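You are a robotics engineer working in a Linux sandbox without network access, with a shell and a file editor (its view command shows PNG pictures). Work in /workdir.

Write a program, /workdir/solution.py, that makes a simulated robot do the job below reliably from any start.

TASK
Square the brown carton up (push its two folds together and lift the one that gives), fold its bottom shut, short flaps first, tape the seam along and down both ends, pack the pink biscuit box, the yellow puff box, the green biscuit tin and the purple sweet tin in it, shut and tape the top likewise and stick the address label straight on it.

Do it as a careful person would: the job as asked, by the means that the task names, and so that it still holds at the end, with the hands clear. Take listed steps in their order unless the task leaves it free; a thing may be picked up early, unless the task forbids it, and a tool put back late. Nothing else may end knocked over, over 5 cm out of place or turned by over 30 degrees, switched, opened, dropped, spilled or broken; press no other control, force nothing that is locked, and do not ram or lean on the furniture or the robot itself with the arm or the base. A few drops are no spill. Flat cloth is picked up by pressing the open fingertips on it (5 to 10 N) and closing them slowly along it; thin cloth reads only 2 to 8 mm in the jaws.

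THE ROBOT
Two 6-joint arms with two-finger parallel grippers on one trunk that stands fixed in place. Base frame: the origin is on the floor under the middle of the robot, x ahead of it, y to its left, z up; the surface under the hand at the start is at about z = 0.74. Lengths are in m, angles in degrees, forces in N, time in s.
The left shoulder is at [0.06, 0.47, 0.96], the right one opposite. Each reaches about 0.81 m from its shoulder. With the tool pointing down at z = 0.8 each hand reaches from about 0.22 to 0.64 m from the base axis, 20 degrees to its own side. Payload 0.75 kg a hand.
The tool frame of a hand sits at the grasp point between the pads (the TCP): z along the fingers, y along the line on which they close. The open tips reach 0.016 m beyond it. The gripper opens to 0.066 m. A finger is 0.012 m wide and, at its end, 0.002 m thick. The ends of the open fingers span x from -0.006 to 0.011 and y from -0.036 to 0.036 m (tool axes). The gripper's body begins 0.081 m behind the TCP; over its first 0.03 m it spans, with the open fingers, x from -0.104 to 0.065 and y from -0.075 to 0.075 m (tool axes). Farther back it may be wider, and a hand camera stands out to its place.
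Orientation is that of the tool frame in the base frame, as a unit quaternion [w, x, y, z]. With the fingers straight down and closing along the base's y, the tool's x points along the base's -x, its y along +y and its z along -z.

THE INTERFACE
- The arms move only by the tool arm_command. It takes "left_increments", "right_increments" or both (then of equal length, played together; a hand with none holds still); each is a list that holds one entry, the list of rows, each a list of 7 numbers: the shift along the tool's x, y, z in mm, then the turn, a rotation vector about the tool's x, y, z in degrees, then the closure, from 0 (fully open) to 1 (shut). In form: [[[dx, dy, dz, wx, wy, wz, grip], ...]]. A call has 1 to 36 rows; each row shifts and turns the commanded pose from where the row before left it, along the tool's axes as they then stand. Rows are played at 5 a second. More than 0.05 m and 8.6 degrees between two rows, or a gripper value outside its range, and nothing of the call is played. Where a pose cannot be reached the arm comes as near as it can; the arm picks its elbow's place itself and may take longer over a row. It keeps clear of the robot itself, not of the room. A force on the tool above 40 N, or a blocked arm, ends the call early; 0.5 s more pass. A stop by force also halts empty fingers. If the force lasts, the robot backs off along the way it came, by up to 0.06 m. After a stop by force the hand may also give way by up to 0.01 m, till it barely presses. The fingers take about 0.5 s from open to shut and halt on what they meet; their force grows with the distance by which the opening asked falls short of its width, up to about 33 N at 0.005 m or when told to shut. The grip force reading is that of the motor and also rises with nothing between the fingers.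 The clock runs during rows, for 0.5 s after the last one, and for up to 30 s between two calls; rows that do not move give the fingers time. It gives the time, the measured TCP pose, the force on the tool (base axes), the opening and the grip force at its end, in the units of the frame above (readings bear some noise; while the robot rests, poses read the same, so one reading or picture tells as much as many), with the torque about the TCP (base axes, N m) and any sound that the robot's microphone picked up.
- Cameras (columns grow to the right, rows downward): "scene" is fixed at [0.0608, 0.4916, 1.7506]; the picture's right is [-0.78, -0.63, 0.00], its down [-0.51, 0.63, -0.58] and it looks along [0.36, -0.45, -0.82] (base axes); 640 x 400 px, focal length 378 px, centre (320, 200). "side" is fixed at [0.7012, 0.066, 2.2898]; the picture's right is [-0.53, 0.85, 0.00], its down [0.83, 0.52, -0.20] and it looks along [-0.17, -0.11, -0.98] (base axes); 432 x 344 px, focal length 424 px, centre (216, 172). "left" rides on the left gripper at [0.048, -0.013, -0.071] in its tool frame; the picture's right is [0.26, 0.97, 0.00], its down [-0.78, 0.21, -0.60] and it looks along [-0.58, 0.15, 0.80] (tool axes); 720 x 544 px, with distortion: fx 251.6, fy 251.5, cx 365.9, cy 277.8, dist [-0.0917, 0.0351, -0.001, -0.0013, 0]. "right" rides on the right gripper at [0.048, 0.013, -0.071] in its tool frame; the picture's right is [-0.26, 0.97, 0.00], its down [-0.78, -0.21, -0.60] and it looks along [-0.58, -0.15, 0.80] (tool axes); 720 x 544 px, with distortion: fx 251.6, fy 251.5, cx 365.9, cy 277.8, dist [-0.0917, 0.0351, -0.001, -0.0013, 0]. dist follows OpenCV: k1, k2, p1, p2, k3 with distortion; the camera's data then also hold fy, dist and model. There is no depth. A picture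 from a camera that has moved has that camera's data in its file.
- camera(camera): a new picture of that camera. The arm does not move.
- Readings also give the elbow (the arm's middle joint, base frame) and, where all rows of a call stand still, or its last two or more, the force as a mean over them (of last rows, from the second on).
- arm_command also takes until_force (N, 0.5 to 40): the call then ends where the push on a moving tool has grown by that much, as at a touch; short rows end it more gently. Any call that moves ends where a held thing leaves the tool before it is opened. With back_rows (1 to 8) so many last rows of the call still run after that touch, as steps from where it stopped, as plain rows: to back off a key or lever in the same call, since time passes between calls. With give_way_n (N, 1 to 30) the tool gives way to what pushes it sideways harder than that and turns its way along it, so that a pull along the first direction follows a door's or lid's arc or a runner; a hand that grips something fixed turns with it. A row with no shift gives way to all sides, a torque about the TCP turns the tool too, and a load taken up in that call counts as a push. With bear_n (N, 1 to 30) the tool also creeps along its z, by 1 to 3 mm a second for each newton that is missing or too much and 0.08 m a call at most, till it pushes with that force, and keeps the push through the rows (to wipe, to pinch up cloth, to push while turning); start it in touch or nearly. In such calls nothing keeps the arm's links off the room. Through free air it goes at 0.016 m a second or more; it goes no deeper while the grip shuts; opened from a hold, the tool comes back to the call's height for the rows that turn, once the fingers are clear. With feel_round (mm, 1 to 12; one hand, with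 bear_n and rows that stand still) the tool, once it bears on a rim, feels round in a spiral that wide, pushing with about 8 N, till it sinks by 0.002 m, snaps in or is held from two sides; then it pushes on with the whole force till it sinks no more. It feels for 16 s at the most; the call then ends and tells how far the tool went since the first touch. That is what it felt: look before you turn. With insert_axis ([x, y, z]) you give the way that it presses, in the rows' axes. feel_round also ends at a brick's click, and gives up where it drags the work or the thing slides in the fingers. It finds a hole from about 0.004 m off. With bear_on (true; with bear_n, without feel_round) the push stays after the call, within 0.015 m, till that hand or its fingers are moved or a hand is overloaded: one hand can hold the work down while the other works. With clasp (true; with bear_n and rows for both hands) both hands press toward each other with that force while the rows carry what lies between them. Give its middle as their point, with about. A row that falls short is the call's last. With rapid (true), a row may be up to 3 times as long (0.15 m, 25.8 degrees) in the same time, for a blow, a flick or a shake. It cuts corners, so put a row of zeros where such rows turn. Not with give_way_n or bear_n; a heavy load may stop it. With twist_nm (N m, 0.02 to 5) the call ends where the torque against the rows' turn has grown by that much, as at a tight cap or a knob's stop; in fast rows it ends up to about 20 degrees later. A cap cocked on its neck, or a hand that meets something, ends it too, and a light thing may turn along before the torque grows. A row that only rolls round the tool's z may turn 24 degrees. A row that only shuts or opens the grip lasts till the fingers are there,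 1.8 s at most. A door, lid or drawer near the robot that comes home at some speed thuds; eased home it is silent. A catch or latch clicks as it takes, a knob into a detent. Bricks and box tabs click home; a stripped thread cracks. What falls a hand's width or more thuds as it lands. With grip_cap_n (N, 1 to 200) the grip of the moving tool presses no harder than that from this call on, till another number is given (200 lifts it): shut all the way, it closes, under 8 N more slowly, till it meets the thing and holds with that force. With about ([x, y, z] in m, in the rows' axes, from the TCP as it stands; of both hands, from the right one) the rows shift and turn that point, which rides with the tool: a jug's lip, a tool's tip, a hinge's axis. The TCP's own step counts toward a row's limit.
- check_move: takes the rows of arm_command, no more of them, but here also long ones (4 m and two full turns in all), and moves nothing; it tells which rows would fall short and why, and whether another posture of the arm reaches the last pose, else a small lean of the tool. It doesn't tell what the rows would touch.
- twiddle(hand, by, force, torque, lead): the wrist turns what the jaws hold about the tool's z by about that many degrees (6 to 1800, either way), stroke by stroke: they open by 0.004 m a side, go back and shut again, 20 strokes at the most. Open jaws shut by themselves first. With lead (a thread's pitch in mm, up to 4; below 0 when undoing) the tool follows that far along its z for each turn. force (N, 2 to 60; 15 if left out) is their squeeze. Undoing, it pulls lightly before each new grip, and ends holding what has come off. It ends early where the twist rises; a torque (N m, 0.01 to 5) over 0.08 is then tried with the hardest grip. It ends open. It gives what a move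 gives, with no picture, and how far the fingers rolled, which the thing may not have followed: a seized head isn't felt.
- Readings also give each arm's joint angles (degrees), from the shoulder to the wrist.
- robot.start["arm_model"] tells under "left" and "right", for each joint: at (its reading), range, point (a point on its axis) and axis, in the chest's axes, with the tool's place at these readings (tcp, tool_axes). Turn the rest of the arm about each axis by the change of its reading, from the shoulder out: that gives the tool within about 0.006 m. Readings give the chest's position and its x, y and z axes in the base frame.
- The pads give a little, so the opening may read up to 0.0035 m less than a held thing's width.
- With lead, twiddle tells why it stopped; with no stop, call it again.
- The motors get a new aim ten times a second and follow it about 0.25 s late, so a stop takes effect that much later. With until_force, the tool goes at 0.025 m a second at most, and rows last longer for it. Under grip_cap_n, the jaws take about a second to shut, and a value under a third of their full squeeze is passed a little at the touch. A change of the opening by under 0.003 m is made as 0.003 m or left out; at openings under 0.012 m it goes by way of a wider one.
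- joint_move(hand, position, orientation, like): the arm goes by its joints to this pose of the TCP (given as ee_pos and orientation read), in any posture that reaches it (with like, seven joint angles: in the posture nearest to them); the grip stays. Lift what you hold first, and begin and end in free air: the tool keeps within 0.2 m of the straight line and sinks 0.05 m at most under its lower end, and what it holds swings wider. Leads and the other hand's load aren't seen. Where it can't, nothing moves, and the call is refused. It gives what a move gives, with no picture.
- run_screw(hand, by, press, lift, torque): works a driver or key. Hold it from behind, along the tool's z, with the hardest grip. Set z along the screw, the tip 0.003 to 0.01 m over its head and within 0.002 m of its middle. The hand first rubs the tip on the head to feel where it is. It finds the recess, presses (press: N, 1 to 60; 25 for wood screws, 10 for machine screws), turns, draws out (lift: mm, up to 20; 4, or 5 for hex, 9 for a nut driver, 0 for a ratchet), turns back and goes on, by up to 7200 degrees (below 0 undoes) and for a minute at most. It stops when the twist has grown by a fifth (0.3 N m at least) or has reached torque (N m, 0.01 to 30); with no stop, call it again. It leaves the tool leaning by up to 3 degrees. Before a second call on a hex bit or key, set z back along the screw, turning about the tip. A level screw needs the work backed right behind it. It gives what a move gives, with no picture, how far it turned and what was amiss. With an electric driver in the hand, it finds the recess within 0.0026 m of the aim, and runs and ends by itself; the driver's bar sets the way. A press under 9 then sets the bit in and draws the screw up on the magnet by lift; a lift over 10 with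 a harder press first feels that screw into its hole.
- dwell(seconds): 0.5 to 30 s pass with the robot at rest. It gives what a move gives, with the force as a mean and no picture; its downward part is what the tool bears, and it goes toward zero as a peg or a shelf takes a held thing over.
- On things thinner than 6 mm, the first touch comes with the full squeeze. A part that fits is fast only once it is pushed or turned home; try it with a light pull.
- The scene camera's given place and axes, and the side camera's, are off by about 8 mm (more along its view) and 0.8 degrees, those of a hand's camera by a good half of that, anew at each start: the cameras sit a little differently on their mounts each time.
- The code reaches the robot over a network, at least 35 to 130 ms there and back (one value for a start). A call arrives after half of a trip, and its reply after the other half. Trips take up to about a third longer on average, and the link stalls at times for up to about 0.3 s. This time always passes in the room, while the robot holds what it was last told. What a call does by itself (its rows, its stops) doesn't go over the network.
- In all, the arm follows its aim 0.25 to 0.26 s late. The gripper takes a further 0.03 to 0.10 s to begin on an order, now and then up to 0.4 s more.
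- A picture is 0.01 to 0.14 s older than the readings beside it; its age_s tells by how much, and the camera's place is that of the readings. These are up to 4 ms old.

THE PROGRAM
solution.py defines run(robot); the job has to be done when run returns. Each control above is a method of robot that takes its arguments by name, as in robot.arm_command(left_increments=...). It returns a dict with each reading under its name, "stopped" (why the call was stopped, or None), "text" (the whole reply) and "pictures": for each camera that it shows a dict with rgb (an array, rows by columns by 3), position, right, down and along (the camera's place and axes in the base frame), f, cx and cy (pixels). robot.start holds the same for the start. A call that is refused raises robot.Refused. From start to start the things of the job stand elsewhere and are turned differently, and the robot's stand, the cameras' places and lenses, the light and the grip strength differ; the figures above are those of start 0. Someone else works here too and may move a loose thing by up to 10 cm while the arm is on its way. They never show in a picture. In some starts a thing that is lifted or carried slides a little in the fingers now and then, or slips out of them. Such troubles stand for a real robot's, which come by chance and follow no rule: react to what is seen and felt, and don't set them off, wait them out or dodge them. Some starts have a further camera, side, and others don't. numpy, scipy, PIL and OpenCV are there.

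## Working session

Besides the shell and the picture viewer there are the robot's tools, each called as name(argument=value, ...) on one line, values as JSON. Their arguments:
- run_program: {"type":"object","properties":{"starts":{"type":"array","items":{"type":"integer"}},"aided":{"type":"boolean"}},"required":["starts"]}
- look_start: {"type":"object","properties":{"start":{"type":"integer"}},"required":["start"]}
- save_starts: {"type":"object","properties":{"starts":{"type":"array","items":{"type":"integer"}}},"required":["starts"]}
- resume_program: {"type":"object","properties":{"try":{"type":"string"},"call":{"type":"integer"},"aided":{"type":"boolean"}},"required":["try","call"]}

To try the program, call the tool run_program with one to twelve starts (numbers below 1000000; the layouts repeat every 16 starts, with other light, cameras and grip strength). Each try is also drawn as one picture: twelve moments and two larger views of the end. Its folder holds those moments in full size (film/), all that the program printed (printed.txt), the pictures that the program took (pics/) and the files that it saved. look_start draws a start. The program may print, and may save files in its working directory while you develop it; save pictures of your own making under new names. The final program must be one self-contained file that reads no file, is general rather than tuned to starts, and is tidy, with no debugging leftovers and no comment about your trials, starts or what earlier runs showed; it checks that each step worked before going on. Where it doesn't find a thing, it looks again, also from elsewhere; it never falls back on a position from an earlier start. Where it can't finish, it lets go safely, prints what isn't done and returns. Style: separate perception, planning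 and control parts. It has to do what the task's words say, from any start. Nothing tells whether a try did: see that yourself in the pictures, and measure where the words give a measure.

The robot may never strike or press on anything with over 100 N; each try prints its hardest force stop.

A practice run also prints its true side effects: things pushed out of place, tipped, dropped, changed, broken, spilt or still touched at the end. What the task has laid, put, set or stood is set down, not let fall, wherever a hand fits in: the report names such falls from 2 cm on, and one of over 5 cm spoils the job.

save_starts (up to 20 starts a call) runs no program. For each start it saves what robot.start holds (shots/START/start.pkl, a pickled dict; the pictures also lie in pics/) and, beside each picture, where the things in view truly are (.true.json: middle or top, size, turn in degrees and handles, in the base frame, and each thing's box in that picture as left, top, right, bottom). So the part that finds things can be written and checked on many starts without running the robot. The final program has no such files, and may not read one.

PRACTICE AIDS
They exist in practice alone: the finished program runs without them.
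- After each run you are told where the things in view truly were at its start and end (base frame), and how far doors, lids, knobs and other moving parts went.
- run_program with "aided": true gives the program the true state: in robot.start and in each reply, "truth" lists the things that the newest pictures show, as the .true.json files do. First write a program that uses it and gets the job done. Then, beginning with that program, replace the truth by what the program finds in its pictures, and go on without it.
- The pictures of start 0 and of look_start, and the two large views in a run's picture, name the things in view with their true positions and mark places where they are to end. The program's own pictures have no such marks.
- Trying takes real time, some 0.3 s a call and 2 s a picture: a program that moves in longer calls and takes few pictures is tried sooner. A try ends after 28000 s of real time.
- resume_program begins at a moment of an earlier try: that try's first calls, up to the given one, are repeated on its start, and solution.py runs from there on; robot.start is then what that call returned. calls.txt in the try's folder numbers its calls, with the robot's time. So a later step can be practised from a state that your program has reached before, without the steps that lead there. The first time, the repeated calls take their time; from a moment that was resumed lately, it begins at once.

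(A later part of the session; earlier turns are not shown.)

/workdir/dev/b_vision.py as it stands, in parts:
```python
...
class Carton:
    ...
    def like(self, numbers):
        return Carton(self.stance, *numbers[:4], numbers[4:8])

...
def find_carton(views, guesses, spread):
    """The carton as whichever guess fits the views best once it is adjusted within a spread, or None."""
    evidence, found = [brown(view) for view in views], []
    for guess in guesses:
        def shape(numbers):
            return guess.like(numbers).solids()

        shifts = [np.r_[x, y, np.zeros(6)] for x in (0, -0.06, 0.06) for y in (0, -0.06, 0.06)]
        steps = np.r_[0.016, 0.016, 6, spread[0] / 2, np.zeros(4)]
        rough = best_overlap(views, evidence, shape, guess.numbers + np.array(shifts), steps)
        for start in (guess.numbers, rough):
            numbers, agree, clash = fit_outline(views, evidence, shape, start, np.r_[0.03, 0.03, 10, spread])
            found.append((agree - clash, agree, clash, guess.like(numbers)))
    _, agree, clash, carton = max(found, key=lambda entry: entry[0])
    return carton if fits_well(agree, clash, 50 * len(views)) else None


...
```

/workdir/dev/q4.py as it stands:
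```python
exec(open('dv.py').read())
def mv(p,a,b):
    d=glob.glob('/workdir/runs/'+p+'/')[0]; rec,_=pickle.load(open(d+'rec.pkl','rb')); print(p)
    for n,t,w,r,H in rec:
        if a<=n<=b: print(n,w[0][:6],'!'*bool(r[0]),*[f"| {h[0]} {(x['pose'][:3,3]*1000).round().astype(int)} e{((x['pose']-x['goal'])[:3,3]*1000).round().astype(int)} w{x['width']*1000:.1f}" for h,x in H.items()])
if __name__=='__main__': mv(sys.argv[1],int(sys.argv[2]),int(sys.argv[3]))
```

View /workdir/v/a.png

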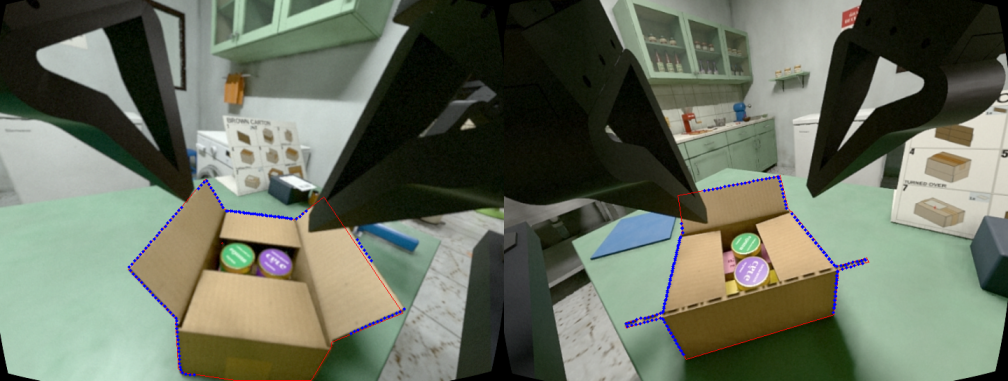

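```bash
cd /workdir/dev; python3 - <<'E'
s=open('b_vision.py').read()
s=s.replace('''    """The carton as whichever guess fits the views best once it is adjusted within a spread, or None."""''','''    """The carton as the first guess, or one that fits the views clearly better, adjusted within a spread; or None."""''')
s=s.replace("found.append((agree - clash, agree, clash, guess.like(numbers)))","found.append((agree - clash + 25 * (guess is guesses[0]), agree, clash, guess.like(numbers)))")
open('b_vision.py','w').write(s)
E
W=200 ./lg 108_start121 | tail -22; python3 q4.py 108_start117 129 137; W=200 ./lg 108_start125 | sed -n '/== 10/,/== 11/p;/== 16/,$p' | grep -v roller | head -60
```

```text
 ! 517 760.8 heard: rip
 roller -2,129,-44 p15 w25.0 x4 R
 ! 519 765.4 heard: snap
 roller 1,137,-39 p-9 w25.6 x3 S
 roller 9,137,44 p-6 w23.0 x3 
 roller 9,3,78 p-23 w21.8 x2 
 > put_gun_back call 525 t=774
 > seam_is_taped call 531 t=790
 tape 534 #########################################################################################################
 tape 534 ############
 tape 537 ..#######################################################################################################
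 tape 537 ############
== 17 stick the label on
 > stick_label call 537 t=798
 carton [540, 541] ('upright', [0.402, -0.043], [48, -2, 90, 90, 95, 95]) (268, 16, 100) 0.1s | mid [ 0.394 -0.044 0.79 ] yaw 48.0 tilt 90 bbf=90 btf=90 fbf~90 ftf=90 lbf=90 ltf=95 lw=87 rbf~90 rtf=96
 > take_label call 541 t=805
 thing 544 address label (([ 0.568, -0.327, 0.815]), 6) true [0.565, -0.326, 0.815] yaw -85.0 tilt 0
 > lay_label call 550 t=822
 > see_label_on call 568 t=851
== 18 take the hands away
 > park call 571 t=853
end 572 855.9 mid [ 0.33 -0.044 0.79 ] yaw 38.0 tilt 90 bbf~90 btf=90 fbf~90 ftf=90 lbf~90 ltf=95 lw~88 rbf~90 rtf=96 
108_start117
130 reach_  | l [445 179 867] e[0 0 0] w6.5 | r [ 448 -255  870] e[-1  0  0] w20.3
131 reach_  | l [446 179 766] e[1 1 1] w6.5 | r [ 448 -254  768] e[0 0 1] w20.3
132 reach_  | l [446 180 762] e[1 1 1] w6.5 | r [ 449 -254  767] e[1 1 2] w20.0
133 reach_  | l [445 180 759] e[0 1 0] w6.5 | r [ 449 -253  767] e[1 1 4] w19.5
134 reach_  | l [444 180 757] e[-1  1  0] w6.5
135 reach_  | l [444 180 756] e[-1  1  2] w6.5
136 pop_op  | l [441 159 757] e[-4 -4  0] w6.5 | r [ 440 -227  765] e[-8 12 -1] w20.3
137 bend  | l [441 157 757] e[-4 -5  0] w6.5 | r [ 441 -223  789] e[-7 12 -1] w20.3
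== 10 pack the pink biscuit box
 > pack pink biscuit box call 361 t=538
 thing 365 pink biscuit box (([0.428, 0.455, 0.784]), 23) true [0.422, 0.458, 0.766] yaw -158.0 tilt 0
 thing 369 pink biscuit box (([0.415, 0.428, 0.784]), 21) true [0.413, 0.429, 0.766] yaw -159.0 tilt 0
 thing 374 pink biscuit box (([0.415, 0.428, 0.784]), 21) true [0.413, 0.429, 0.766] yaw -159.0 tilt 0
 ! 377 562.5 stopped in row 6 (left hand): the held thing left the tool
 TROUBLE 377 stopped in row 6 (left hand): the held thing left the tool
 377 l p [0.409 0.374 0.869] err [0. 0. 0.] F [0.7, -0.1, 0.5] w 0.0281
 377 r p [ 0.398 -0.35 1.008] err [ 3.5 -1.4 0.1] F [-1.0, -0.7, -0.4] w 0.0661
 > let_go call 377 t=562
 > park call 385 t=572
== 10 pack the pink biscuit box
 > pack pink biscuit box call 387 t=578
 thing 391 pink biscuit box (([0.417, 0.428, 0.784]), 21) true [0.411, 0.431, 0.766] yaw -159.0 tilt 0
 thing 395 pink biscuit box (([0.413, 0.43 , 0.784]), 21) true [0.411, 0.431, 0.766] yaw -159.0 tilt 0
== 11 pack the yellow puff box
== 16 tape the top
 > tape_seam call 483 t=737
 carton [486, 487] ('upright', [0.403, -0.047], [50, -3, 46, 46, 95, 95]) (277, 1, 100) 0.3s | mid [ 0.402 -0.044 0.79 ] yaw 50.0 tilt 90 bbf=90 btf=45 fbf~90 ftf=46 lbf=90 ltf=96 lw=87 rbf~90 rtf=95 
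 carton [493] ('upright', [0.405, -0.045], [50, -3, 90, 90, 95, 95]) (130, 0, 50) 0.1s | mid [ 0.402 -0.044 0.79 ] yaw 50.0 tilt 90 bbf=90 btf=90 fbf=90 ftf=90 lbf=90 ltf=96 lw=87 rbf~90 rtf=95 
 > take_gun call 493 t=744
 thing 496 tape gun (([ 0.414, -0.42 , 0.769]), 10) true [0.411, -0.419, 0.769] yaw 10.0 tilt 0
 thing 500 tape gun (([ 0.411, -0.419, 0.769]), 9) true [0.411, -0.419, 0.769] yaw 10.0 tilt 0
 > run_tape call 505 t=769
 ! 513 776.2 heard: rip
 ! 517 778.4 heard: rip
 ! 523 787.4 heard: rip
 ! 525 788.8 heard: rip
 ! 527 791.0 heard: rip
 ! 532 800.3 heard: rip, rip
 ! 534 802.5 heard: rip, rip
 ! 536 805.0 heard: rip
 ! 544 815.3 heard: rip
 ! 550 818.5 heard: rip
 ! 552 823.1 heard: snap
 > put_gun_back call 558 t=832
 ! 561 840.9 stopped in row 10 (right hand): the held thing left the tool
 TROUBLE 561 stopped in row 10 (right hand): the held thing left the tool
 561 l p [0.401 0.044 0.902] err [-0.4 -1.7 0.3] F [1.2, -1.5, -0.6] w 0.0015
 561 r p [ 0.375 -0.389 0.862] err [0. 0. 0.] F [-0.4, -0.4, 0.3] w 0.0
 > let_go call 561 t=841
 > park call 569 t=850
== 16 tape the top
 > tape_seam call 571 t=857
 carton [574, 575] ('upright', [0.405, -0.049], [50, -2, 87, 86, 95, 95]) (317, 8, 100) 0.3s | mid [ 0.403 -0.046 0.79 ] yaw 50.0 tilt 90 bbf=90 btf=90 fbf=90 ftf=90 lbf=90 ltf=96 lw=88 rbf~90 rtf=95 
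 carton [581] ('upright', [0.409, -0.052], [49, -3, 90, 90, 95, 95]) (105, 6, 50) 0.1s | mid [ 0.406 -0.05 0.79 ] yaw 50.0 tilt 90 bbf=90 btf=90 fbf=90 ftf=90 lbf=90 ltf=96 lw=88 rbf~90 rtf=95 
 > take_gun call 581 t=866
 thing 584 tape gun (([ 0.512, -0.324, 0.769]), -87) true [0.51, -0.322, 0.769] yaw -87.0 tilt 0
 TROUBLE 584 the right hand cannot work from [ 0.452 -0.287 0.894] [('take_gun', 1559), ('approach', 1211), ('travel', 1200), ('posture_for', 694)]
 584 l p [ 0.366 -0.016 0.855] err [-1.3 -0. -1.3] F [-2.7, 4.9, 20.2] w 0.0657
 584 r p [ 0.399 -0.435 0.946] err [-1.1 -2.1 1.8] F [0.1, -1.0, 0.5] w 0.0661
 > let_go call 584 t=869
 > park call 592 t=879
== 16 tape the top
 > tape_seam call 593 t=882
 carton [596, 597] ('upright', [0.408, -0.055], [49, -2, 87, 87, 95, 95]) (306, 13, 100) 0.2s | mid [ 0.406 -0.052 0.79 ] yaw 49.0 tilt 90 bbf=90 btf=90 fbf~90 ftf=90 lbf=90 ltf=96 lw=88 rbf~90 rtf=95
 carton [603] ('upright', [0.412, -0.059], [48, -3, 90, 90, 95, 95]) (100, 8, 50) 0.1s | mid [ 0.41 -0.058 0.79 ] yaw 49.0 tilt 90 bbf=90 btf=90 fbf=90 ftf=90 lbf=90 ltf=96 lw=88 rbf~90 rtf=94 
 > take_gun call 603 t=891
 thing 606 tape gun (([ 0.513, -0.323, 0.769]), -88) true [0.51, -0.322, 0.769] yaw -87.0 tilt 0
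 TROUBLE 606 the right hand cannot work from [ 0.454 -0.285 0.894] [('take_gun', 1559), ('approach', 1211), ('travel', 1200), ('posture_for', 694)]
```

```bash
cd /workdir/dev; ./rl 108_start125 | cut -c1-1300; python3 q4.py 108_start125 556 562;  python3 q4.py 108_start125 374 377; python3 q4.py 108_start121 550 567; ls ../runs/108_start121/ | head -8
```

```text
108_start125/

call 252 t=364|2,-147,59 p-46 w21.7 x-4 |-1,-142,-32 p-75 w21.7 x-6 |-0,-134,-32 p-76 w21.7 x-5 |2,-126,-35 p-73 w21.7 x-1 R|2,-127,-35 p-72 w22.4 x-2 R|0,-126,-18 p-78 w22.8 x-5 |0,-98,34 p-53 w21.7 x-3 R|0,-102,19 p-38 w21.7 x-3 |3,-96,16 p-36 w21.7 x-2 |0,-85,15 p-30 w21.7 x-2 R|1,-43,15 p-25 w21.7 x-2 R|2,19,15 p-25 w21.7 x-4 R|4,69,15 p-22 w21.7 x0 RR|2,100,14 p-11 w21.7 x-1 R|5,131,10 p28 w21.7 x2 |4,135,-7 p33 w21.7 x1 |7,130,-11 p33 w21.7 x3 |2,128,-23 p27 w22.0 x2 R|4,129,-25 p25 w22.4 x2 |7,128,-31 p21 w22.4 x5 |5,127,-38 p18 w22.4 x4 |8,135,-37 p-7 w22.8 x3 RS|10,167,38 p-14 w22.8 x3 |5,16,81 p-25 w22.4 x1 | tape 314 #########################################################################################################| tape 314 ############| tape 317 ###############################################################################??????????????????????????| tape 317 ############| TROUBLE 377 stopped in row 6 (left hand): the held thing left the tool; the commanded pose is now the measured one [('pack', 1749), ('move', 1186), ('play', 1120)]|
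call 505 t=769|1,-144,54 p-46 w21.7 x-5 |-0,-135,-33 p-76 w21.7 x-7 |3,-128,-34 p-76 w21.7 x-5 |5,-124,-43 p-71 w22.0 x-1 R|5,-124,-43 p-71 w23.2 x-4 |5,-125,-28 p-75 w23.9 x-4 R|7,-86,34 p-57 w21.7 x-2 |5,-101,15 p-38 w21.7 x-2 |10,-97,15 p-37 w21.7 x3 R|8,-86,15 p-31 w21.7 x2 R|0,-41,15 p-26 w21.7 x-5 R|4,15,15 p-25 w21.7 x-3 RR|7,66,15 p-22 w21.7 x0 RR|7,95,14 p-10 w21.7 x-0 R|6,125,10 p28 w21.7 x1 |7,131,-6 p33 w21.7 x1 |6,129,-10 p33 w21.7 x0 |8,128,-37 p23 w23.6 x5 R|7,128,-36 p22 w23.9 x3 |6,128,-37 p20 w23.9 x6 |6,128,-45 p16 w24.3 x6 R|9,135,-44 p-8 w24.7 x2 S|8,154,34 p-11 w23.9 x1 |11,20,74 p-26 w22.4 x2 | TROUBLE 561 stopped in row 10 (right hand): the held thing left the tool; the commanded pose is now the measured one [('put_gun_back', 1586), ('move', 1186), ('play', 11| TROUBLE 584 the right hand cannot work from [ 0.452 -0.287 0.894] [('take_gun', 1559), ('approach', 1211), ('travel', 1200), ('posture_for', 694)]| TROUBLE 606 the right hand cannot work from [ 0.454 -0.285 0.894] [('take_gun', 1559), ('approach', 1211), ('travel', 1200), ('posture_for', 694)]|
108_start125
556 run_ta  | l [400  46 897] e[-1  0 -4] w1.5
557 run_ta  | r [ 392  -36 1106] e[ 1  2 -5] w22.4
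559 put_gu  | r [ 432 -433 1087] e[ 2  1 -3] w21.7
560 put_gu  | r [ 430 -432  931] e[0 2 2] w21.7
561 put_gu ! | r [ 375 -389  862] e[0 0 0] w0.0
562 let_go  | l [401  45 901] e[-1 -1  0] w15.6
108_start125
375 pack  | l [416 428 786] e[1 0 1] w65.7
376 pack  | l [416 429 784] e[ 0  0 -1] w50.5
377 pack ! | l [409 374 869] e[0 0 0] w28.1
108_start121
550 take_l  | r [ 514 -334  967] e[ 0  1 -1] w0.0
551 lay_la  | r [ 425 -102  996] e[ 1 -1  0] w0.3
552 lay_la  | r [413 -90 924] e[1 1 3] w0.3
553 lay_la  | r [ 422 -100  860] e[-4  2  5] w0.3
554 lay_la  | l [334 -25 927] e[0 0 0] w40.0
555 lay_la  | l [344 -35 870] e[-1 -1  1] w40.0
556 dab  | l [344 -36 871] e[-1 -2  2] w40.0
557 dab  | l [344 -34 859] e[0 0 1] w40.0
558 dab  | l [369 -57 869] e[-2  0  0] w40.0
559 dab  | l [369 -56 859] e[-3  2  1] w40.0
560 lay_la  | r [ 422 -100  857] e[-3  2  0] w12.2
561 lay_la  | r [ 425 -102  857] e[-1  0  0] w12.2
562 lay_la  | r [ 455 -130  862] e[-2  1  0] w12.2
563 lay_la  | r [ 456 -195  929] e[ 0  0 -1] w12.2
564 dab  | l [393 -76 869] e[0 2 0] w40.0
565 dab  | l [394 -76 859] e[0 2 1] w40.0
566 dab  | l [410 -91 870] e[0 1 1] w40.0
567 dab  | l [410 -92 859] e[0 0 1] w40.0
calls.txt
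film
film.png
log.txt
pics
printed.txt
rec.pkl
solution.py
```

```bash
cd /workdir/dev; wc -l a_geom* b_vision* b_zplan* c_control* d_job* z_run* harness.py; cat mk; ls /workdir/runs | tail -20
```

```text
  197 a_geom.py
  451 b_vision.py
  300 b_zplan.py
  285 c_control.py
  601 d_job.py
   18 z_run.py
  132 harness.py
 1984 total
#!/bin/bash
# ./mk 'python lines' : dev build ; ./mk final : final build
cd /workdir/dev
if [ "$1" = final ]; then cat a_geom.py b_vision.py b_zplan.py c_control.py d_job.py z_run.py > ../solution.py
else cat a_geom.py b_vision.py b_zplan.py c_control.py d_job.py z_run.py harness.py > ../solution.py; if [ -f "$1" ]; then cat $1 >> ../solution.py; else echo "$1" >> ../solution.py; fi; fi
python3 -m py_compile ../solution.py
106_start96
106_start97
106_start98
107_start103
107_start114
107_start115
107_start117
107_start120
107_start121
107_start15
107_start96
108_start117
108_start121
108_start122
108_start123
108_start124
108_start125
108_start126
108_start15
dry
```

```bash
cd /workdir/dev; cat a_geom.py
```

```text
from collections import deque
from contextlib import suppress
from functools import partial
from itertools import cycle

import numpy as np
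import cv2
from scipy.ndimage import map_coordinates
from scipy.optimize import least_squares
from scipy.spatial.transform import Rotation

# ======================================================================
# Geometry and kinematics
# ======================================================================

X, Y, Z = np.eye(3)
SIDE = {"left": 1, "right": -1}
TABLE = 0.74
JOINT_RANGE = np.array([[-175, 175], [-104, 70], [2, 178], [-175, 175], [-105, 126], [-175, 175]], float)
UPPER_ARM, UPPER_ARM_BEND = np.hypot(0.3, 0.06), np.arctan2(0.06, 0.3)
FOREARM, HAND_LENGTH = 0.3, 0.2
TIP = 0.016


class Trouble(Exception):
    """A step of the job cannot be done or did not work."""


def unit(v):
    v = np.asarray(v, float)
    return v / np.linalg.norm(v)


def sind(deg):
    return np.sin(np.radians(deg))


def cosd(deg):
    return np.cos(np.radians(deg))


def wrap(deg, period=360.0):
    return (deg + period / 2) % period - period / 2


def heading(v):
    return np.degrees(np.arctan2(v[1], v[0]))


def rot_x(deg):
    c, s = cosd(deg), sind(deg)
    return np.array([[1, 0, 0], [0, c, -s], [0, s, c]])


def rot_y(deg):
    c, s = cosd(deg), sind(deg)
    return np.array([[c, 0, s], [0, 1, 0], [-s, 0, c]])


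def rot_z(deg):
    c, s = cosd(deg), sind(deg)
    return np.array([[c, -s, 0], [s, c, 0], [0, 0, 1]])


def rot_vec(degrees):
    return cv2.Rodrigues(np.radians(np.asarray(degrees, float)))[0]


def turn_of(R):
    """Rotation vector of a matrix, in degrees."""
    return np.degrees(Rotation.from_matrix(R).as_rotvec())


def pose(p=(0, 0, 0), R=None):
    T = np.eye(4)
    T[:3, 3] = p
    if R is not None:
        T[:3, :3] = R
    return T


def flat_pose(x, y, yaw, z=TABLE):
    return pose((x, y, z), rot_z(yaw))


def small_pose(v):
    """Pose from a shift in mm and a rotation vector in degrees."""
    return pose(np.asarray(v[:3]) / 1000, rot_vec(v[3:6]))


def inv(T):
    return pose(-T[:3, :3].T @ T[:3, 3], T[:3, :3].T)


def at(T, points):
    return np.asarray(points, float) @ T[:3, :3].T + T[:3, 3]


def shifted(T, d):
    return pose(T[:3, 3] + np.asarray(d, float), T[:3, :3])


def about(point, R):
    """The motion that turns by R about a point."""
    point = np.asarray(point, float)
    return pose(point - R @ point, R)


def blend(A, B, t):
    R = A[:3, :3] @ rot_vec(turn_of(A[:3, :3].T @ B[:3, :3]) * t)
    return pose(A[:3, 3] * (1 - t) + B[:3, 3] * t, R)


def square_up(R):
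    u, _, v = np.linalg.svd(R)
    return u @ v


def tool(azimuth, tilt, roll=0.0):
    """Fingers leaning by tilt from straight down toward azimuth; at roll 0 the camera is on the low side."""
    return rot_z(azimuth) @ rot_y(180 - tilt) @ rot_z(roll)


def tip_pose(point, R):
    """The tool pose that has the middle of the fingertips at a point."""
    return pose(np.asarray(point, float) - TIP * R[:, 2], R)


def shoulder(hand):
    return np.array([0.06, 0.47 * SIDE[hand], 0.96])


def arm_frames(hand, q):
    """Shoulder, elbow, wrist and TCP, and the frame after each joint."""
    s = SIDE[hand]
    R1 = rot_z(-s * q[0])
    R2 = R1 @ rot_y(q[1])
    R3 = R2 @ rot_y(q[2])
    R4 = R3 @ rot_z(-s * q[3])
    R5 = R4 @ rot_y(q[4])
    R6 = R5 @ rot_z(-s * q[5])
    elbow = shoulder(hand) + R2 @ (0.06, 0, 0.3)
    wrist = elbow + FOREARM * R3[:, 2]
    return (shoulder(hand), elbow, wrist, wrist + HAND_LENGTH * R6[:, 2]), (R1, R2, R3, R4, R5, R6)


def forward(hand, q):
    points, frames = arm_frames(hand, q)
    return pose(points[3], frames[5])


def postures(hand, T):
    """The joint angles for a tool pose, with the wrist plain and flipped; none if the pose is too far."""
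    s, R = SIDE[hand], T[:3, :3]
    w = T[:3, 3] - HAND_LENGTH * R[:, 2] - shoulder(hand)
    c = (w @ w - UPPER_ARM ** 2 - FOREARM ** 2) / (2 * UPPER_ARM * FOREARM)
    if abs(c) > 1:
        return []
    bend = np.arccos(c)
    lean = np.arctan2(np.hypot(w[0], w[1]), w[2]) - np.arctan2(FOREARM * np.sin(bend), UPPER_ARM + FOREARM * c)
    swing, lift, elbow = heading(w), np.degrees(lean - UPPER_ARM_BEND), np.degrees(bend + UPPER_ARM_BEND)
    M = (rot_z(swing) @ rot_y(lift + elbow)).T @ R
    pitch = np.degrees(np.arccos(np.clip(M[2, 2], -1, 1)))
    return [np.array([-s * swing, lift, elbow, -s * heading(k * M[:2, 2]), k * pitch,
                      -s * heading((-k * M[2, 0], k * M[2, 1]))]) for k in (1, -1)]


def inverse(hand, T, near):
    return min(postures(hand, T), key=lambda q: np.abs(q - near).sum(), default=None)


def room_in_joints(q, offsets=0.0):
    """Degrees to the nearest joint limit; a nearly straight elbow counts as one."""
    if q is None:
        return -90.0
    q = q - offsets
    return float(min(np.min(q - JOINT_RANGE[:, 0]), np.min(JOINT_RANGE[:, 1] - q), q[2] - 18))


def jacobian(hand, q):
    (p0, p1, p2, p3), R = arm_frames(hand, q)
    s = SIDE[hand]
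    axes = np.array([-s * R[0][:, 2], R[1][:, 1], R[2][:, 1], -s * R[3][:, 2], R[4][:, 1], -s * R[5][:, 2]])
    return np.vstack([np.cross(axes, p3 - np.array([p0, p0, p1, p2, p2, p2])).T, axes.T])


def gravity_torques(hand, q, load):
    """Joint torques from the arm's weight and a load (mass, place in the tool frame)."""
    (p0, p1, p2, p3), R = arm_frames(hand, q)
    J = jacobian(hand, q)
    masses = [(0.8, (p0 + p1) / 2 + 0.05 * R[1][:, 2], 2), (0.7, (p1 + p2) / 2, 3),
              (0.75, p2 + R[5] @ (-0.01, 0, 0.09), 6), (load[0], p3 + R[5] @ load[1], 6)]
    torques = np.zeros(6)
    for mass, centre, joints in masses:
        weight = -9.81 * mass * Z
        torques[:joints] += (J.T @ np.r_[weight, np.cross(centre - p3, weight)])[:joints]
    return torques
```

```bash
cd /workdir/dev; cat b_vision.py
```

```text
# ======================================================================
# Perception
# ======================================================================

BOXES, TINS = ("pink biscuit box", "yellow puff box"), ("green biscuit tin", "purple sweet tin")
GUN, LABEL = "tape gun", "address label"
CARD, FLAP, HALF_LENGTH, HALF_WIDTH, HALF_HEIGHT, SHORT_DROP = 0.0035, 0.075, 0.11, 0.075, 0.048, 0.004
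BOX_SIZE, TIN_SIZE, BOARD = (0.09, 0.052, 0.036), (0.056, 0.056, 0.037), 0.008
LABEL_SIZE, FEEDER_TOP = (0.114, 0.076, 0.0004), TABLE + 0.075
GUN_MIDDLE = TABLE + 0.029
TABLE_TINT = np.array([-0.22, -0.2])      # log(red / green) and log(blue / green) in white light
FLAT = 88.0                               # shear of the flat carton
WORK_AREA = np.array([(0.1, -0.7), (0.85, 0.7)])
CALIBRATION_SPREAD = (0.7, 1, 1, 2.5, 2.5, 2.5, 3, 3, 5, 0.4, 0.4, 0.4)     # joints (degrees), mount (mm, degrees)
CORNERS = np.array([(x, y, z) for x in (-1, 1) for y in (-1, 1) for z in (-1, 1)], float)
RING = np.array([(cosd(a), sind(a), z) for z in (-1, 1) for a in range(0, 360, 15)])


def ramp(value, width):
    return np.clip(value / width, -1, 1)


class View:
    """A hand camera's picture, freed of distortion, with the joint readings that place it."""

    def __init__(self, picture, arm, in_the_way=()):
        self.arm, self.read, self.in_the_way = arm, arm.read.copy(), in_the_way
        self.focal = np.array([picture["f"], picture["fy"]])
        self.centre = np.array([picture["cx"], picture["cy"]])
        lens = np.c_[np.r_[np.diag(self.focal), [[0, 0]]], np.r_[self.centre, 1]]
        rgb = cv2.undistort(np.ascontiguousarray(picture["rgb"]), lens, np.asarray(picture["dist"], float))
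        rgb = cv2.GaussianBlur(rgb.astype(np.float32), (0, 0), 0.8) + 6
        self.light = rgb.mean(axis=2)
        self.raw_tint = np.log(rgb[..., ::2] / rgb[..., 1:2])

    @property
    def pose(self):
        return forward(self.arm.hand, self.read + self.arm.offsets) @ self.arm.mount

    @property
    def tint(self):
        unclipped = np.clip((258 - self.light[..., None]) / 25, 0, 1)
        return np.moveaxis(self.raw_tint - unclipped * self.arm.cast.astype(np.float32), 2, 0)

    @property
    def hidden(self):
        ahead = [solid[at(inv(self.pose), solid)[:, 2] > 0.04] for solid in self.in_the_way]
        hulls = [cv2.convexHull(np.float32(self.project(solid)))[:, 0] for solid in ahead if len(solid)]
        return (paint(hulls, self.light.shape) > 0) | self.arm.blind

    @property
    def lit(self):
        return np.clip((self.light - 24) / 22, 0, 1) * ~self.hidden

    def project(self, points, camera=None):
        camera = self.pose if camera is None else camera
        local = (points - camera[:3, 3]) @ camera[:3, :3]
        return self.centre + self.focal * local[..., :2] / np.maximum(local[..., 2:], 0.02)

    def at_height(self, pixel, z):
        ray = self.pose[:3, :3] @ np.r_[(pixel - self.centre) / self.focal, 1]
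        return self.pose[:3, 3] + ray * (z - self.pose[2, 3]) / min(ray[2], -0.05)


def sample(image, pixels):
    return map_coordinates(image, [pixels[..., 1], pixels[..., 0]], order=1)


def learn_camera(arm, views):
    """A camera's colour cast from the table's green, and the part of its picture that the fingers hide."""
    tints = np.vstack([view.raw_tint[::6, ::6][view.light[::6, ::6] > 80] for view in views])
    table = TABLE_TINT
    for width in (0.2, 0.15, 0.1, 0.07, 0.07):
        table = np.median(tints[np.linalg.norm(tints - table, axis=1) < width], axis=0)
    arm.cast = table - TABLE_TINT
    dark = np.percentile([view.light for view in views], 65, axis=0) < 50
    arm.blind = cv2.dilate(cv2.morphologyEx(dark.astype(np.uint8), cv2.MORPH_OPEN, np.ones((5, 5))), np.ones((9, 9))) > 0


# Colour evidence: +1 on the thing, -1 on its surroundings, 0 where the picture doesn't tell.

def brown(view):
    red, blue = view.tint
    return ramp(np.minimum(red + 0.01, -0.1 - blue), 0.12) * view.lit


def pink(view):
    red, blue = view.tint
    return ramp(np.minimum(red - 0.02, np.minimum(blue + 0.08 + 0.35 * red, 0.9 * red + 0.05 - blue)), 0.08) * view.lit


def yellow(view):
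    red, blue = view.tint
    return ramp(np.minimum(np.minimum(red + 0.1, -0.06 - blue), 3 * (0.02 - 0.3 * blue - red)), 0.1) * view.lit


def sky_blue(view):
    red, blue = view.tint
    return ramp(np.minimum(blue - 0.1, -0.2 - red), 0.12) * view.lit


def blue_or_orange(view):
    red, blue = view.tint
    return np.maximum(sky_blue(view), ramp(np.minimum(red + 0.03, -0.08 - blue), 0.12) * view.lit)


def white(view):
    red, blue = view.tint
    bright = view.light / np.percentile(view.light, 99.5) - 0.68
    return ramp(np.minimum(bright, np.minimum(red + 0.14, blue + 0.22)), 0.08) * ~view.hidden


def glare(view):
    red, blue = view.tint
    bright = view.light / np.percentile(view.light, 99.5) - 0.8
    return ramp(np.minimum(bright, np.minimum(0.12 - np.abs(red - 0.03), 0.2 - np.abs(blue))), 0.06) * ~view.hidden


def block(T, size, centre=(0, 0, 0)):
    return at(T, CORNERS * size / 2 + centre)


def drum(T, size, centre=(0, 0, 0)):
    return at(T, RING * size / 2 + centre)


# Shapes, as convex solids. The goods and the label have their frame in the middle of their top.

def box_shape(T):
    return [block(T, BOX_SIZE, (0, 0, -BOX_SIZE[2] / 2))]


def tin_shape(T):
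    return [drum(T, TIN_SIZE, (0, 0, -TIN_SIZE[2] / 2))]


def label_shape(T):
    return [block(T, LABEL_SIZE)]


def gun_shape(T):
    return [block(T, (0.15, 0.022, 0.023), (-0.079, -0.0175, 0)), drum(T, (0.11, 0.11, 0.047), (0.0367, 0.009, 0.002))]


class Carton:
    """The carton's place, its shear, and the angles of its upper flaps: near, far, left and right."""

    def __init__(self, stance, x, y, yaw, shear, flaps=(0, 0, 0, 0)):
        self.stance, self.x, self.y, self.yaw, self.shear = stance, x, y, yaw, shear
        self.flaps = np.array(flaps, float)

    @staticmethod
    def lying_on(base, shear):
        x, y, _ = at(base, -HALF_WIDTH * sind(shear) * Y)
        return Carton("lying", x, y, heading(base[:3, 0]), shear)

    @staticmethod
    def standing(stance, place, flaps):
        return Carton(stance, *place[:2, 3], heading(place[:3, 0]), 0.0, flaps)

    def with_flaps(self, *flaps):
        return self.like(np.r_[self.numbers[:4], flaps])

    @property
    def numbers(self):
        return np.r_[self.x, self.y, self.yaw, self.shear, self.flaps]

    def like(self, numbers):
        return Carton(self.stance, *numbers[:4], numbers[4:8])

    @property
    def middle(self):
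        """Frame in the middle of the walls: y along the long ones, z toward the upper opening."""
        if self.stance == "lying":
            return pose((self.x, self.y, TABLE + CARD + HALF_WIDTH * cosd(self.shear)), rot_z(self.yaw) @ rot_y(-90))
        legs = FLAP + 0.001 if self.stance == "bottom up" else 0.0025
        return flat_pose(self.x, self.y, self.yaw, TABLE + legs + HALF_HEIGHT)

    @property
    def base(self):
        """Frame on the table, in the middle of the wall that the carton lies on."""
        return flat_pose(self.x, self.y, self.yaw) @ pose(HALF_WIDTH * sind(self.shear) * Y)

    @property
    def rim(self):
        """Frame in the middle of the upper opening, level with the hinges of the long flaps."""
        return self.middle @ pose(HALF_HEIGHT * Z)

    def solids(self):
        across = np.array([cosd(self.shear), -sind(self.shear), 0])
        outward = np.array([-X, X, np.cross(Z, across), np.cross(across, Z)])
        along = np.array([Y, Y, across, across])
        centres = np.array([-HALF_WIDTH * across, HALF_WIDTH * across, HALF_LENGTH * Y, -HALF_LENGTH * Y])
        centres = centres + outward * CARD / 2
        length = np.repeat([HALF_LENGTH, HALF_WIDTH], 2)[:, None]
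        height = np.repeat([HALF_HEIGHT, HALF_HEIGHT - SHORT_DROP], 2)[:, None]
        panels = [(centres, along * length, outward * CARD / 2, height * Z)]
        for end, angles in ((1, self.flaps[:, None]), (-1, np.full((4, 1), 90.0 * (self.stance == "upright")))):
            way, face = end * cosd(angles) * Z - sind(angles) * outward, end * sind(angles) * Z + cosd(angles) * outward
            panels.append((centres + end * height * Z + way * FLAP / 2, along * (length - 0.003), face * CARD / 2,
                           way * FLAP / 2))
        centre, *halves = (np.vstack(part) for part in zip(*panels))
        return list(at(self.middle, centre[:, None] + CORNERS @ np.stack(halves, axis=1)))


def paint(hulls, shape, scale=1.0):
    mask = np.zeros(shape, np.uint8)
    for hull in hulls:
        cv2.fillConvexPoly(mask, np.int32(np.clip(hull * scale, -2000, 2000) * 16), 1, shift=4)
    return mask


def hulls_of(view, solids, camera=None):
    """The picture's pixels of all corners, and for each solid the numbers of the corners on its outline."""
    pixels = view.project(np.vstack(solids), camera)
    starts = np.cumsum([0] + [len(solid) for solid in solids])
    return pixels, [a + cv2.convexHull(np.float32(pixels[a:b]), returnPoints=False)[:, 0]
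                    for a, b in zip(starts, starts[1:])]


class Outline:
    """Points along a model's outline in a view, each matched with the nearest edge of the evidence."""

    def __init__(self, view, evidence, solids, camera, reach):
        pixels, hulls = hulls_of(view, solids, camera)
        first, second = np.concatenate(hulls), np.concatenate([np.roll(hull, -1) for hull in hulls])
        side = pixels[second] - pixels[first]
        length = np.linalg.norm(side, axis=1)
        counts = np.where(length > 3, np.minimum(np.ceil(length / 6), 80), 0).astype(int)
        edge = np.repeat(np.arange(len(first)), counts)
        share = np.concatenate([(np.arange(n) + 0.5) / max(n, 1) for n in counts])[:, None]
        point = pixels[first[edge]] + share * side[edge]
        normal = side[edge, ::-1] * (1, -1) / length[edge, None]
        inside = np.all((point > 8) & (point < np.array(evidence.shape[::-1]) - 8), axis=1)
        free = inside & (sample(paint([pixels[h] for h in hulls], evidence.shape), point + 2 * normal) == 0)
        edge, share, point, normal = edge[free], share[free], point[free], normal[free]

        steps = np.arange(-reach - 4, reach + 5)
        profile = sample(evidence, point[:, None] + steps[:, None] * normal[:, None])
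        count = 2 * reach + 2
        window = [profile[:, k:k + count] for k in range(8)]
        crossing = (window[3] > 0) & (window[4] <= 0) & (sum(window[:3]) > 1.0) & (sum(window[5:]) < -1.0)
        offset = steps[3:3 + count] + window[3] / np.maximum(window[3] - window[4], 1e-6)
        nearest = np.where(crossing, np.abs(offset), np.inf).argmin(axis=1)[:, None]
        found, offset = (np.take_along_axis(a, nearest, 1)[:, 0] for a in (crossing, offset))
        self.agree = int(np.sum(found & (np.abs(offset) < 2.5)))
        self.clash = int(np.sum(~(found & (np.abs(offset) < 2.5))
                                & ((profile[:, reach] < -0.6) | (profile[:, reach + 8] > 0.6))))
        self.first, self.second = first[edge[found]], second[edge[found]]
        self.share, self.normal = share[found], normal[found]
        self.target = point[found] + offset[found, None] * self.normal

    def misses(self, pixels):
        point = pixels[self.first] * (1 - self.share) + pixels[self.second] * self.share
        return np.sum((point - self.target) * self.normal, axis=1)


def fit_outline(views, evidence, shape, start, spread, cameras=None, reaches=(24, 14, 8, 4, 3), prior=None):
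    """The numbers that lay a shape's outline on the edges seen, and how many points agree and clash."""
    start, spread = np.asarray(start, float), np.asarray(spread, float)
    prior = start if prior is None else prior
    free = np.flatnonzero(spread)
    fixed_cameras = [view.pose for view in views]
    cameras = cameras or (lambda numbers: fixed_cameras)

    def numbers_of(steps):
        return prior + np.bincount(free, steps * spread[free], len(start))

    def outlines_of(numbers, reach):
        return [Outline(view, image, shape(numbers), camera, reach)
                for view, image, camera in zip(views, evidence, cameras(numbers))]

    def misses(steps):
        numbers = numbers_of(steps)
        corners = np.vstack(shape(numbers))
        return np.concatenate([outline.misses(view.project(corners, camera))
                               for outline, view, camera in zip(outlines, views, cameras(numbers))])

    steps = (start - prior)[free] / spread[free]
    for reach in reaches:
        outlines, noise = outlines_of(numbers_of(steps), reach), max(1.0, reach / 5)
        for _ in range(3):
            miss = misses(steps)
            slope = np.array([misses(steps + 0.01 * e) - miss for e in np.eye(len(free))]) / 0.01
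            weighted = slope / (noise ** 2 + miss ** 2) / 8
            steps = steps - np.linalg.solve(weighted @ slope.T + np.eye(len(free)), weighted @ miss + steps)
    outlines = outlines_of(numbers_of(steps), 4)
    return numbers_of(steps), sum(o.agree for o in outlines), sum(o.clash for o in outlines)


def best_overlap(views, evidence, shape, candidates, steps):
    """The best of some candidates by how much of the evidence they cover, improved by a pattern search."""
    small = [cv2.resize(image, None, fx=0.25, fy=0.25, interpolation=cv2.INTER_AREA) for image in evidence]
    cameras = [view.pose for view in views]

    def overlap(numbers):
        solids, total = shape(numbers), 0.0
        for view, image, camera in zip(views, small, cameras):
            pixels, hulls = hulls_of(view, solids, camera)
            total += float(np.vdot(image, paint([pixels[h] - 1.5 for h in hulls], image.shape, 0.25)))
        return total

    score, best = max(((overlap(c), np.asarray(c, float)) for c in candidates), key=lambda pair: pair[0])
    for scale in (1.0, 0.5, 0.25):
        for _ in range(12):
            before = score
            for step in (sign * scale * row for row in np.diag(steps) if row.any() for sign in (1, -1)):
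                trial = overlap(best + step)
                if trial > score:
                    score, best = trial, best + step
            if score == before:
                break
    return best


def blobs(view, evidence, z, count=3):
    """Where the largest patches of evidence lie on the table, if they are at a height z."""
    mask = cv2.morphologyEx(np.uint8(evidence > 0.3), cv2.MORPH_OPEN, np.ones((3, 3)))
    _, _, stats, centres = cv2.connectedComponentsWithStats(cv2.morphologyEx(mask, cv2.MORPH_CLOSE, np.ones((7, 7))))
    places = [view.at_height(centres[k], z)[:2] for k in 1 + np.argsort(-stats[1:, 4]) if stats[k, 4] > 60]
    return [p for p in places if np.all((p > WORK_AREA[0]) & (p < WORK_AREA[1]))][:count]


def fits_well(agree, clash, least=40):
    return agree >= least and clash <= 0.35 * agree


def calibrate(views):
    """Find both arms' joint offsets and camera mounts from views of the flat carton, and return that carton."""
    arms = list(dict.fromkeys(view.arm for view in views))
    for arm in arms:
        learn_camera(arm, [view for view in views if view.arm is arm])
    evidence = [brown(view) for view in views]
    flat = Carton("lying", 0, 0, 0, FLAT)

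    def shape(numbers):
        return flat.like(numbers).solids()

    def cameras(numbers):
        errors = dict(zip(arms, numbers[8:].reshape(-1, 12)))
        mounts = {arm: camera_mount(arm.hand) @ small_pose(errors[arm][6:]) for arm in arms}
        return [forward(v.arm.hand, v.read + errors[v.arm][:6]) @ mounts[v.arm] for v in views]

    places = [p for view, image in zip(views, evidence) for p in blobs(view, image, TABLE, 1)]
    if not places:
        return None
    candidates = [(*np.median(places, axis=0), yaw, *flat.numbers[3:]) for yaw in range(-90, 90, 15)]
    rough = best_overlap(views, evidence, shape, candidates, (0.02, 0.02, 6, 0, 0, 0, 0, 0))
    numbers, agree, clash = fit_outline(
        views, evidence, shape, np.r_[rough, np.zeros(12 * len(arms))],
        np.r_[0.04, 0.04, 8, np.zeros(5), np.tile(CALIBRATION_SPREAD, len(arms))], cameras, (50, 36, 24, 14, 8, 6, 4, 3))
    if not fits_well(agree, 2 * clash, 30 * len(views)):
        return None
    for arm, errors in zip(arms, numbers[8:].reshape(-1, 12)):
        arm.offsets, arm.mount = errors[:6], camera_mount(arm.hand) @ small_pose(errors[6:])
    return flat.like(numbers)


def find_carton(views, guesses, spread):
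    """The carton as the first guess, or one that fits the views clearly better, adjusted within a spread; or None."""
    evidence, found = [brown(view) for view in views], []
    for guess in guesses:
        def shape(numbers):
            return guess.like(numbers).solids()

        shifts = [np.r_[x, y, np.zeros(6)] for x in (0, -0.06, 0.06) for y in (0, -0.06, 0.06)]
        steps = np.r_[0.016, 0.016, 6, spread[0] / 2, np.zeros(4)]
        rough = best_overlap(views, evidence, shape, guess.numbers + np.array(shifts), steps)
        for start in (guess.numbers, rough):
            numbers, agree, clash = fit_outline(views, evidence, shape, start, np.r_[0.03, 0.03, 10, spread])
            found.append((agree - clash + 25 * (guess is guesses[0]), agree, clash, guess.like(numbers)))
    _, agree, clash, carton = max(found, key=lambda entry: entry[0])
    return carton if fits_well(agree, clash, 50 * len(views)) else None


def find_shape(view, colour, shape_at, height, period, expected=None, glossy=False, telltale=None):
    """The frame of a thing that lies flat with that frame at a known height, or None."""
    def shape(numbers):
        return shape_at(flat_pose(*numbers, height))

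    own = colour(view)
    evidence = np.maximum(own, glare(view)) if glossy else own
    marks = np.maximum(telltale(view), 0) if telltale else np.zeros_like(own)
    turns, parts = range(-period // 2, period // 2, 15), [solid.mean(axis=0) for solid in shape_at(np.eye(4))]
    starts = [best_overlap([view], [evidence + 4 * marks], shape,
                           [(*(place - (rot_z(yaw) @ part)[:2]), yaw) for yaw in turns], (0.012, 0.012, 8))
              for place in blobs(view, own, height, 4) + blobs(view, marks, height) for part in parts]
    if expected is not None:
        starts.append((*expected[:2, 3], heading(expected[:3, 0])))
    found = []
    for start in starts:
        numbers, agree, clash = fit_outline([view], [evidence], shape, start, (0.01, 0.01, 8), reaches=(20, 12, 8, 4, 3))
        if fits_well(agree, clash, 25) and all(share_of(view, own, [solid]) > 0.2 for solid in shape(numbers)):
            found.append((agree - 2 * clash, *numbers))
    if not found:
        return None
    _, x, y, yaw = max(found)
    return flat_pose(x, y, wrap(yaw, period), height)


def share_of(view, evidence, solids):
    """How much of what is in sight of some solids shows the evidence."""
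    pixels, hulls = hulls_of(view, solids)
    inside = (paint([pixels[h] for h in hulls], evidence.shape) > 0) & ~view.hidden
    return np.sum(evidence[inside] > 0.3) / (inside.sum() + 100)


def from_above(view, image, frame, half, step):
    """An image of a view as it lies on the plane of a frame; x grows with the rows and y with the columns."""
    axes = [np.arange(-h, h + step / 2, step) for h in half]
    grid = np.stack([*np.meshgrid(*axes, indexing="ij"), np.zeros([len(axis) for axis in axes])], axis=-1)
    pixels = np.float32(view.project(at(frame, grid)))
    return cv2.remap(np.float32(image), pixels[..., 0], pixels[..., 1], cv2.INTER_LINEAR)


def find_tin(view, purple, height):
    """The frame of the purple or the green tin, found by the golden rim of its lid, or None."""
    red, blue = view.tint
    middle = pose(view.at_height(view.centre * (1, 0.6), height))
    gold, lid = (from_above(view, image * view.lit, middle, (0.25, 0.25), 0.001) for image in (red - blue, blue))
    ridge = np.clip(cv2.morphologyEx(gold, cv2.MORPH_TOPHAT, np.ones((7, 7))) / 0.25, 0, 1)
    radius = np.hypot(*np.mgrid[-36:37, -36:37])
    rim, around, inside = (np.float32(m / m.sum()) for m in (abs(radius - 26.5) < 1.2, abs(radius - 33) < 2, radius < 20))
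    score = cv2.filter2D(ridge, -1, rim - around) * ((cv2.filter2D(lid, -1, inside) > 0) == purple)
    best = np.unravel_index(score.argmax(), score.shape)
    return shifted(middle, np.r_[np.array(best) / 1000 - 0.25, 0]) if score[best] > 0.42 else None


def find_thing(view, name, expected=None, floor=TABLE + BOARD):
    if name in BOXES:
        colour = pink if "pink" in name else yellow
        return find_shape(view, colour, box_shape, floor + BOX_SIZE[2], 180, expected, glossy=True)
    if name in TINS:
        return find_tin(view, "purple" in name, floor + TIN_SIZE[2])
    if name == GUN:
        return find_shape(view, blue_or_orange, gun_shape, GUN_MIDDLE, 360, expected, telltale=sky_blue)
    return find_shape(view, white, label_shape, FEEDER_TOP, 180, expected)


def tape_cover(view, face, half):
    """For each 2 mm along a strip on a face: 1 if tape lies on it, 0 if it is bare, and nan if it can't be told."""
    red, blue = view.tint
    gold, lit, light = (from_above(view, image, face, (0.06, half), 0.002) for image in (red - blue, view.lit, view.light))
    card = np.r_[0:10, 51:61]
    strip = slice(27, 34)
    clear = (lit[strip].min(axis=0) > 0.5) & (light[strip].max(axis=0) < 235) & (lit[card].mean(axis=0) > 0.3)
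    richer = gold[strip].min(axis=0) - np.sum(gold[card] * lit[card], axis=0) / (lit[card].sum(axis=0) + 1e-6)
    faces_camera = unit(at(inv(face), view.pose[:3, 3]))[2] > 0.2
    return np.where(clear & faces_camera, richer > 0.12, np.nan)
```

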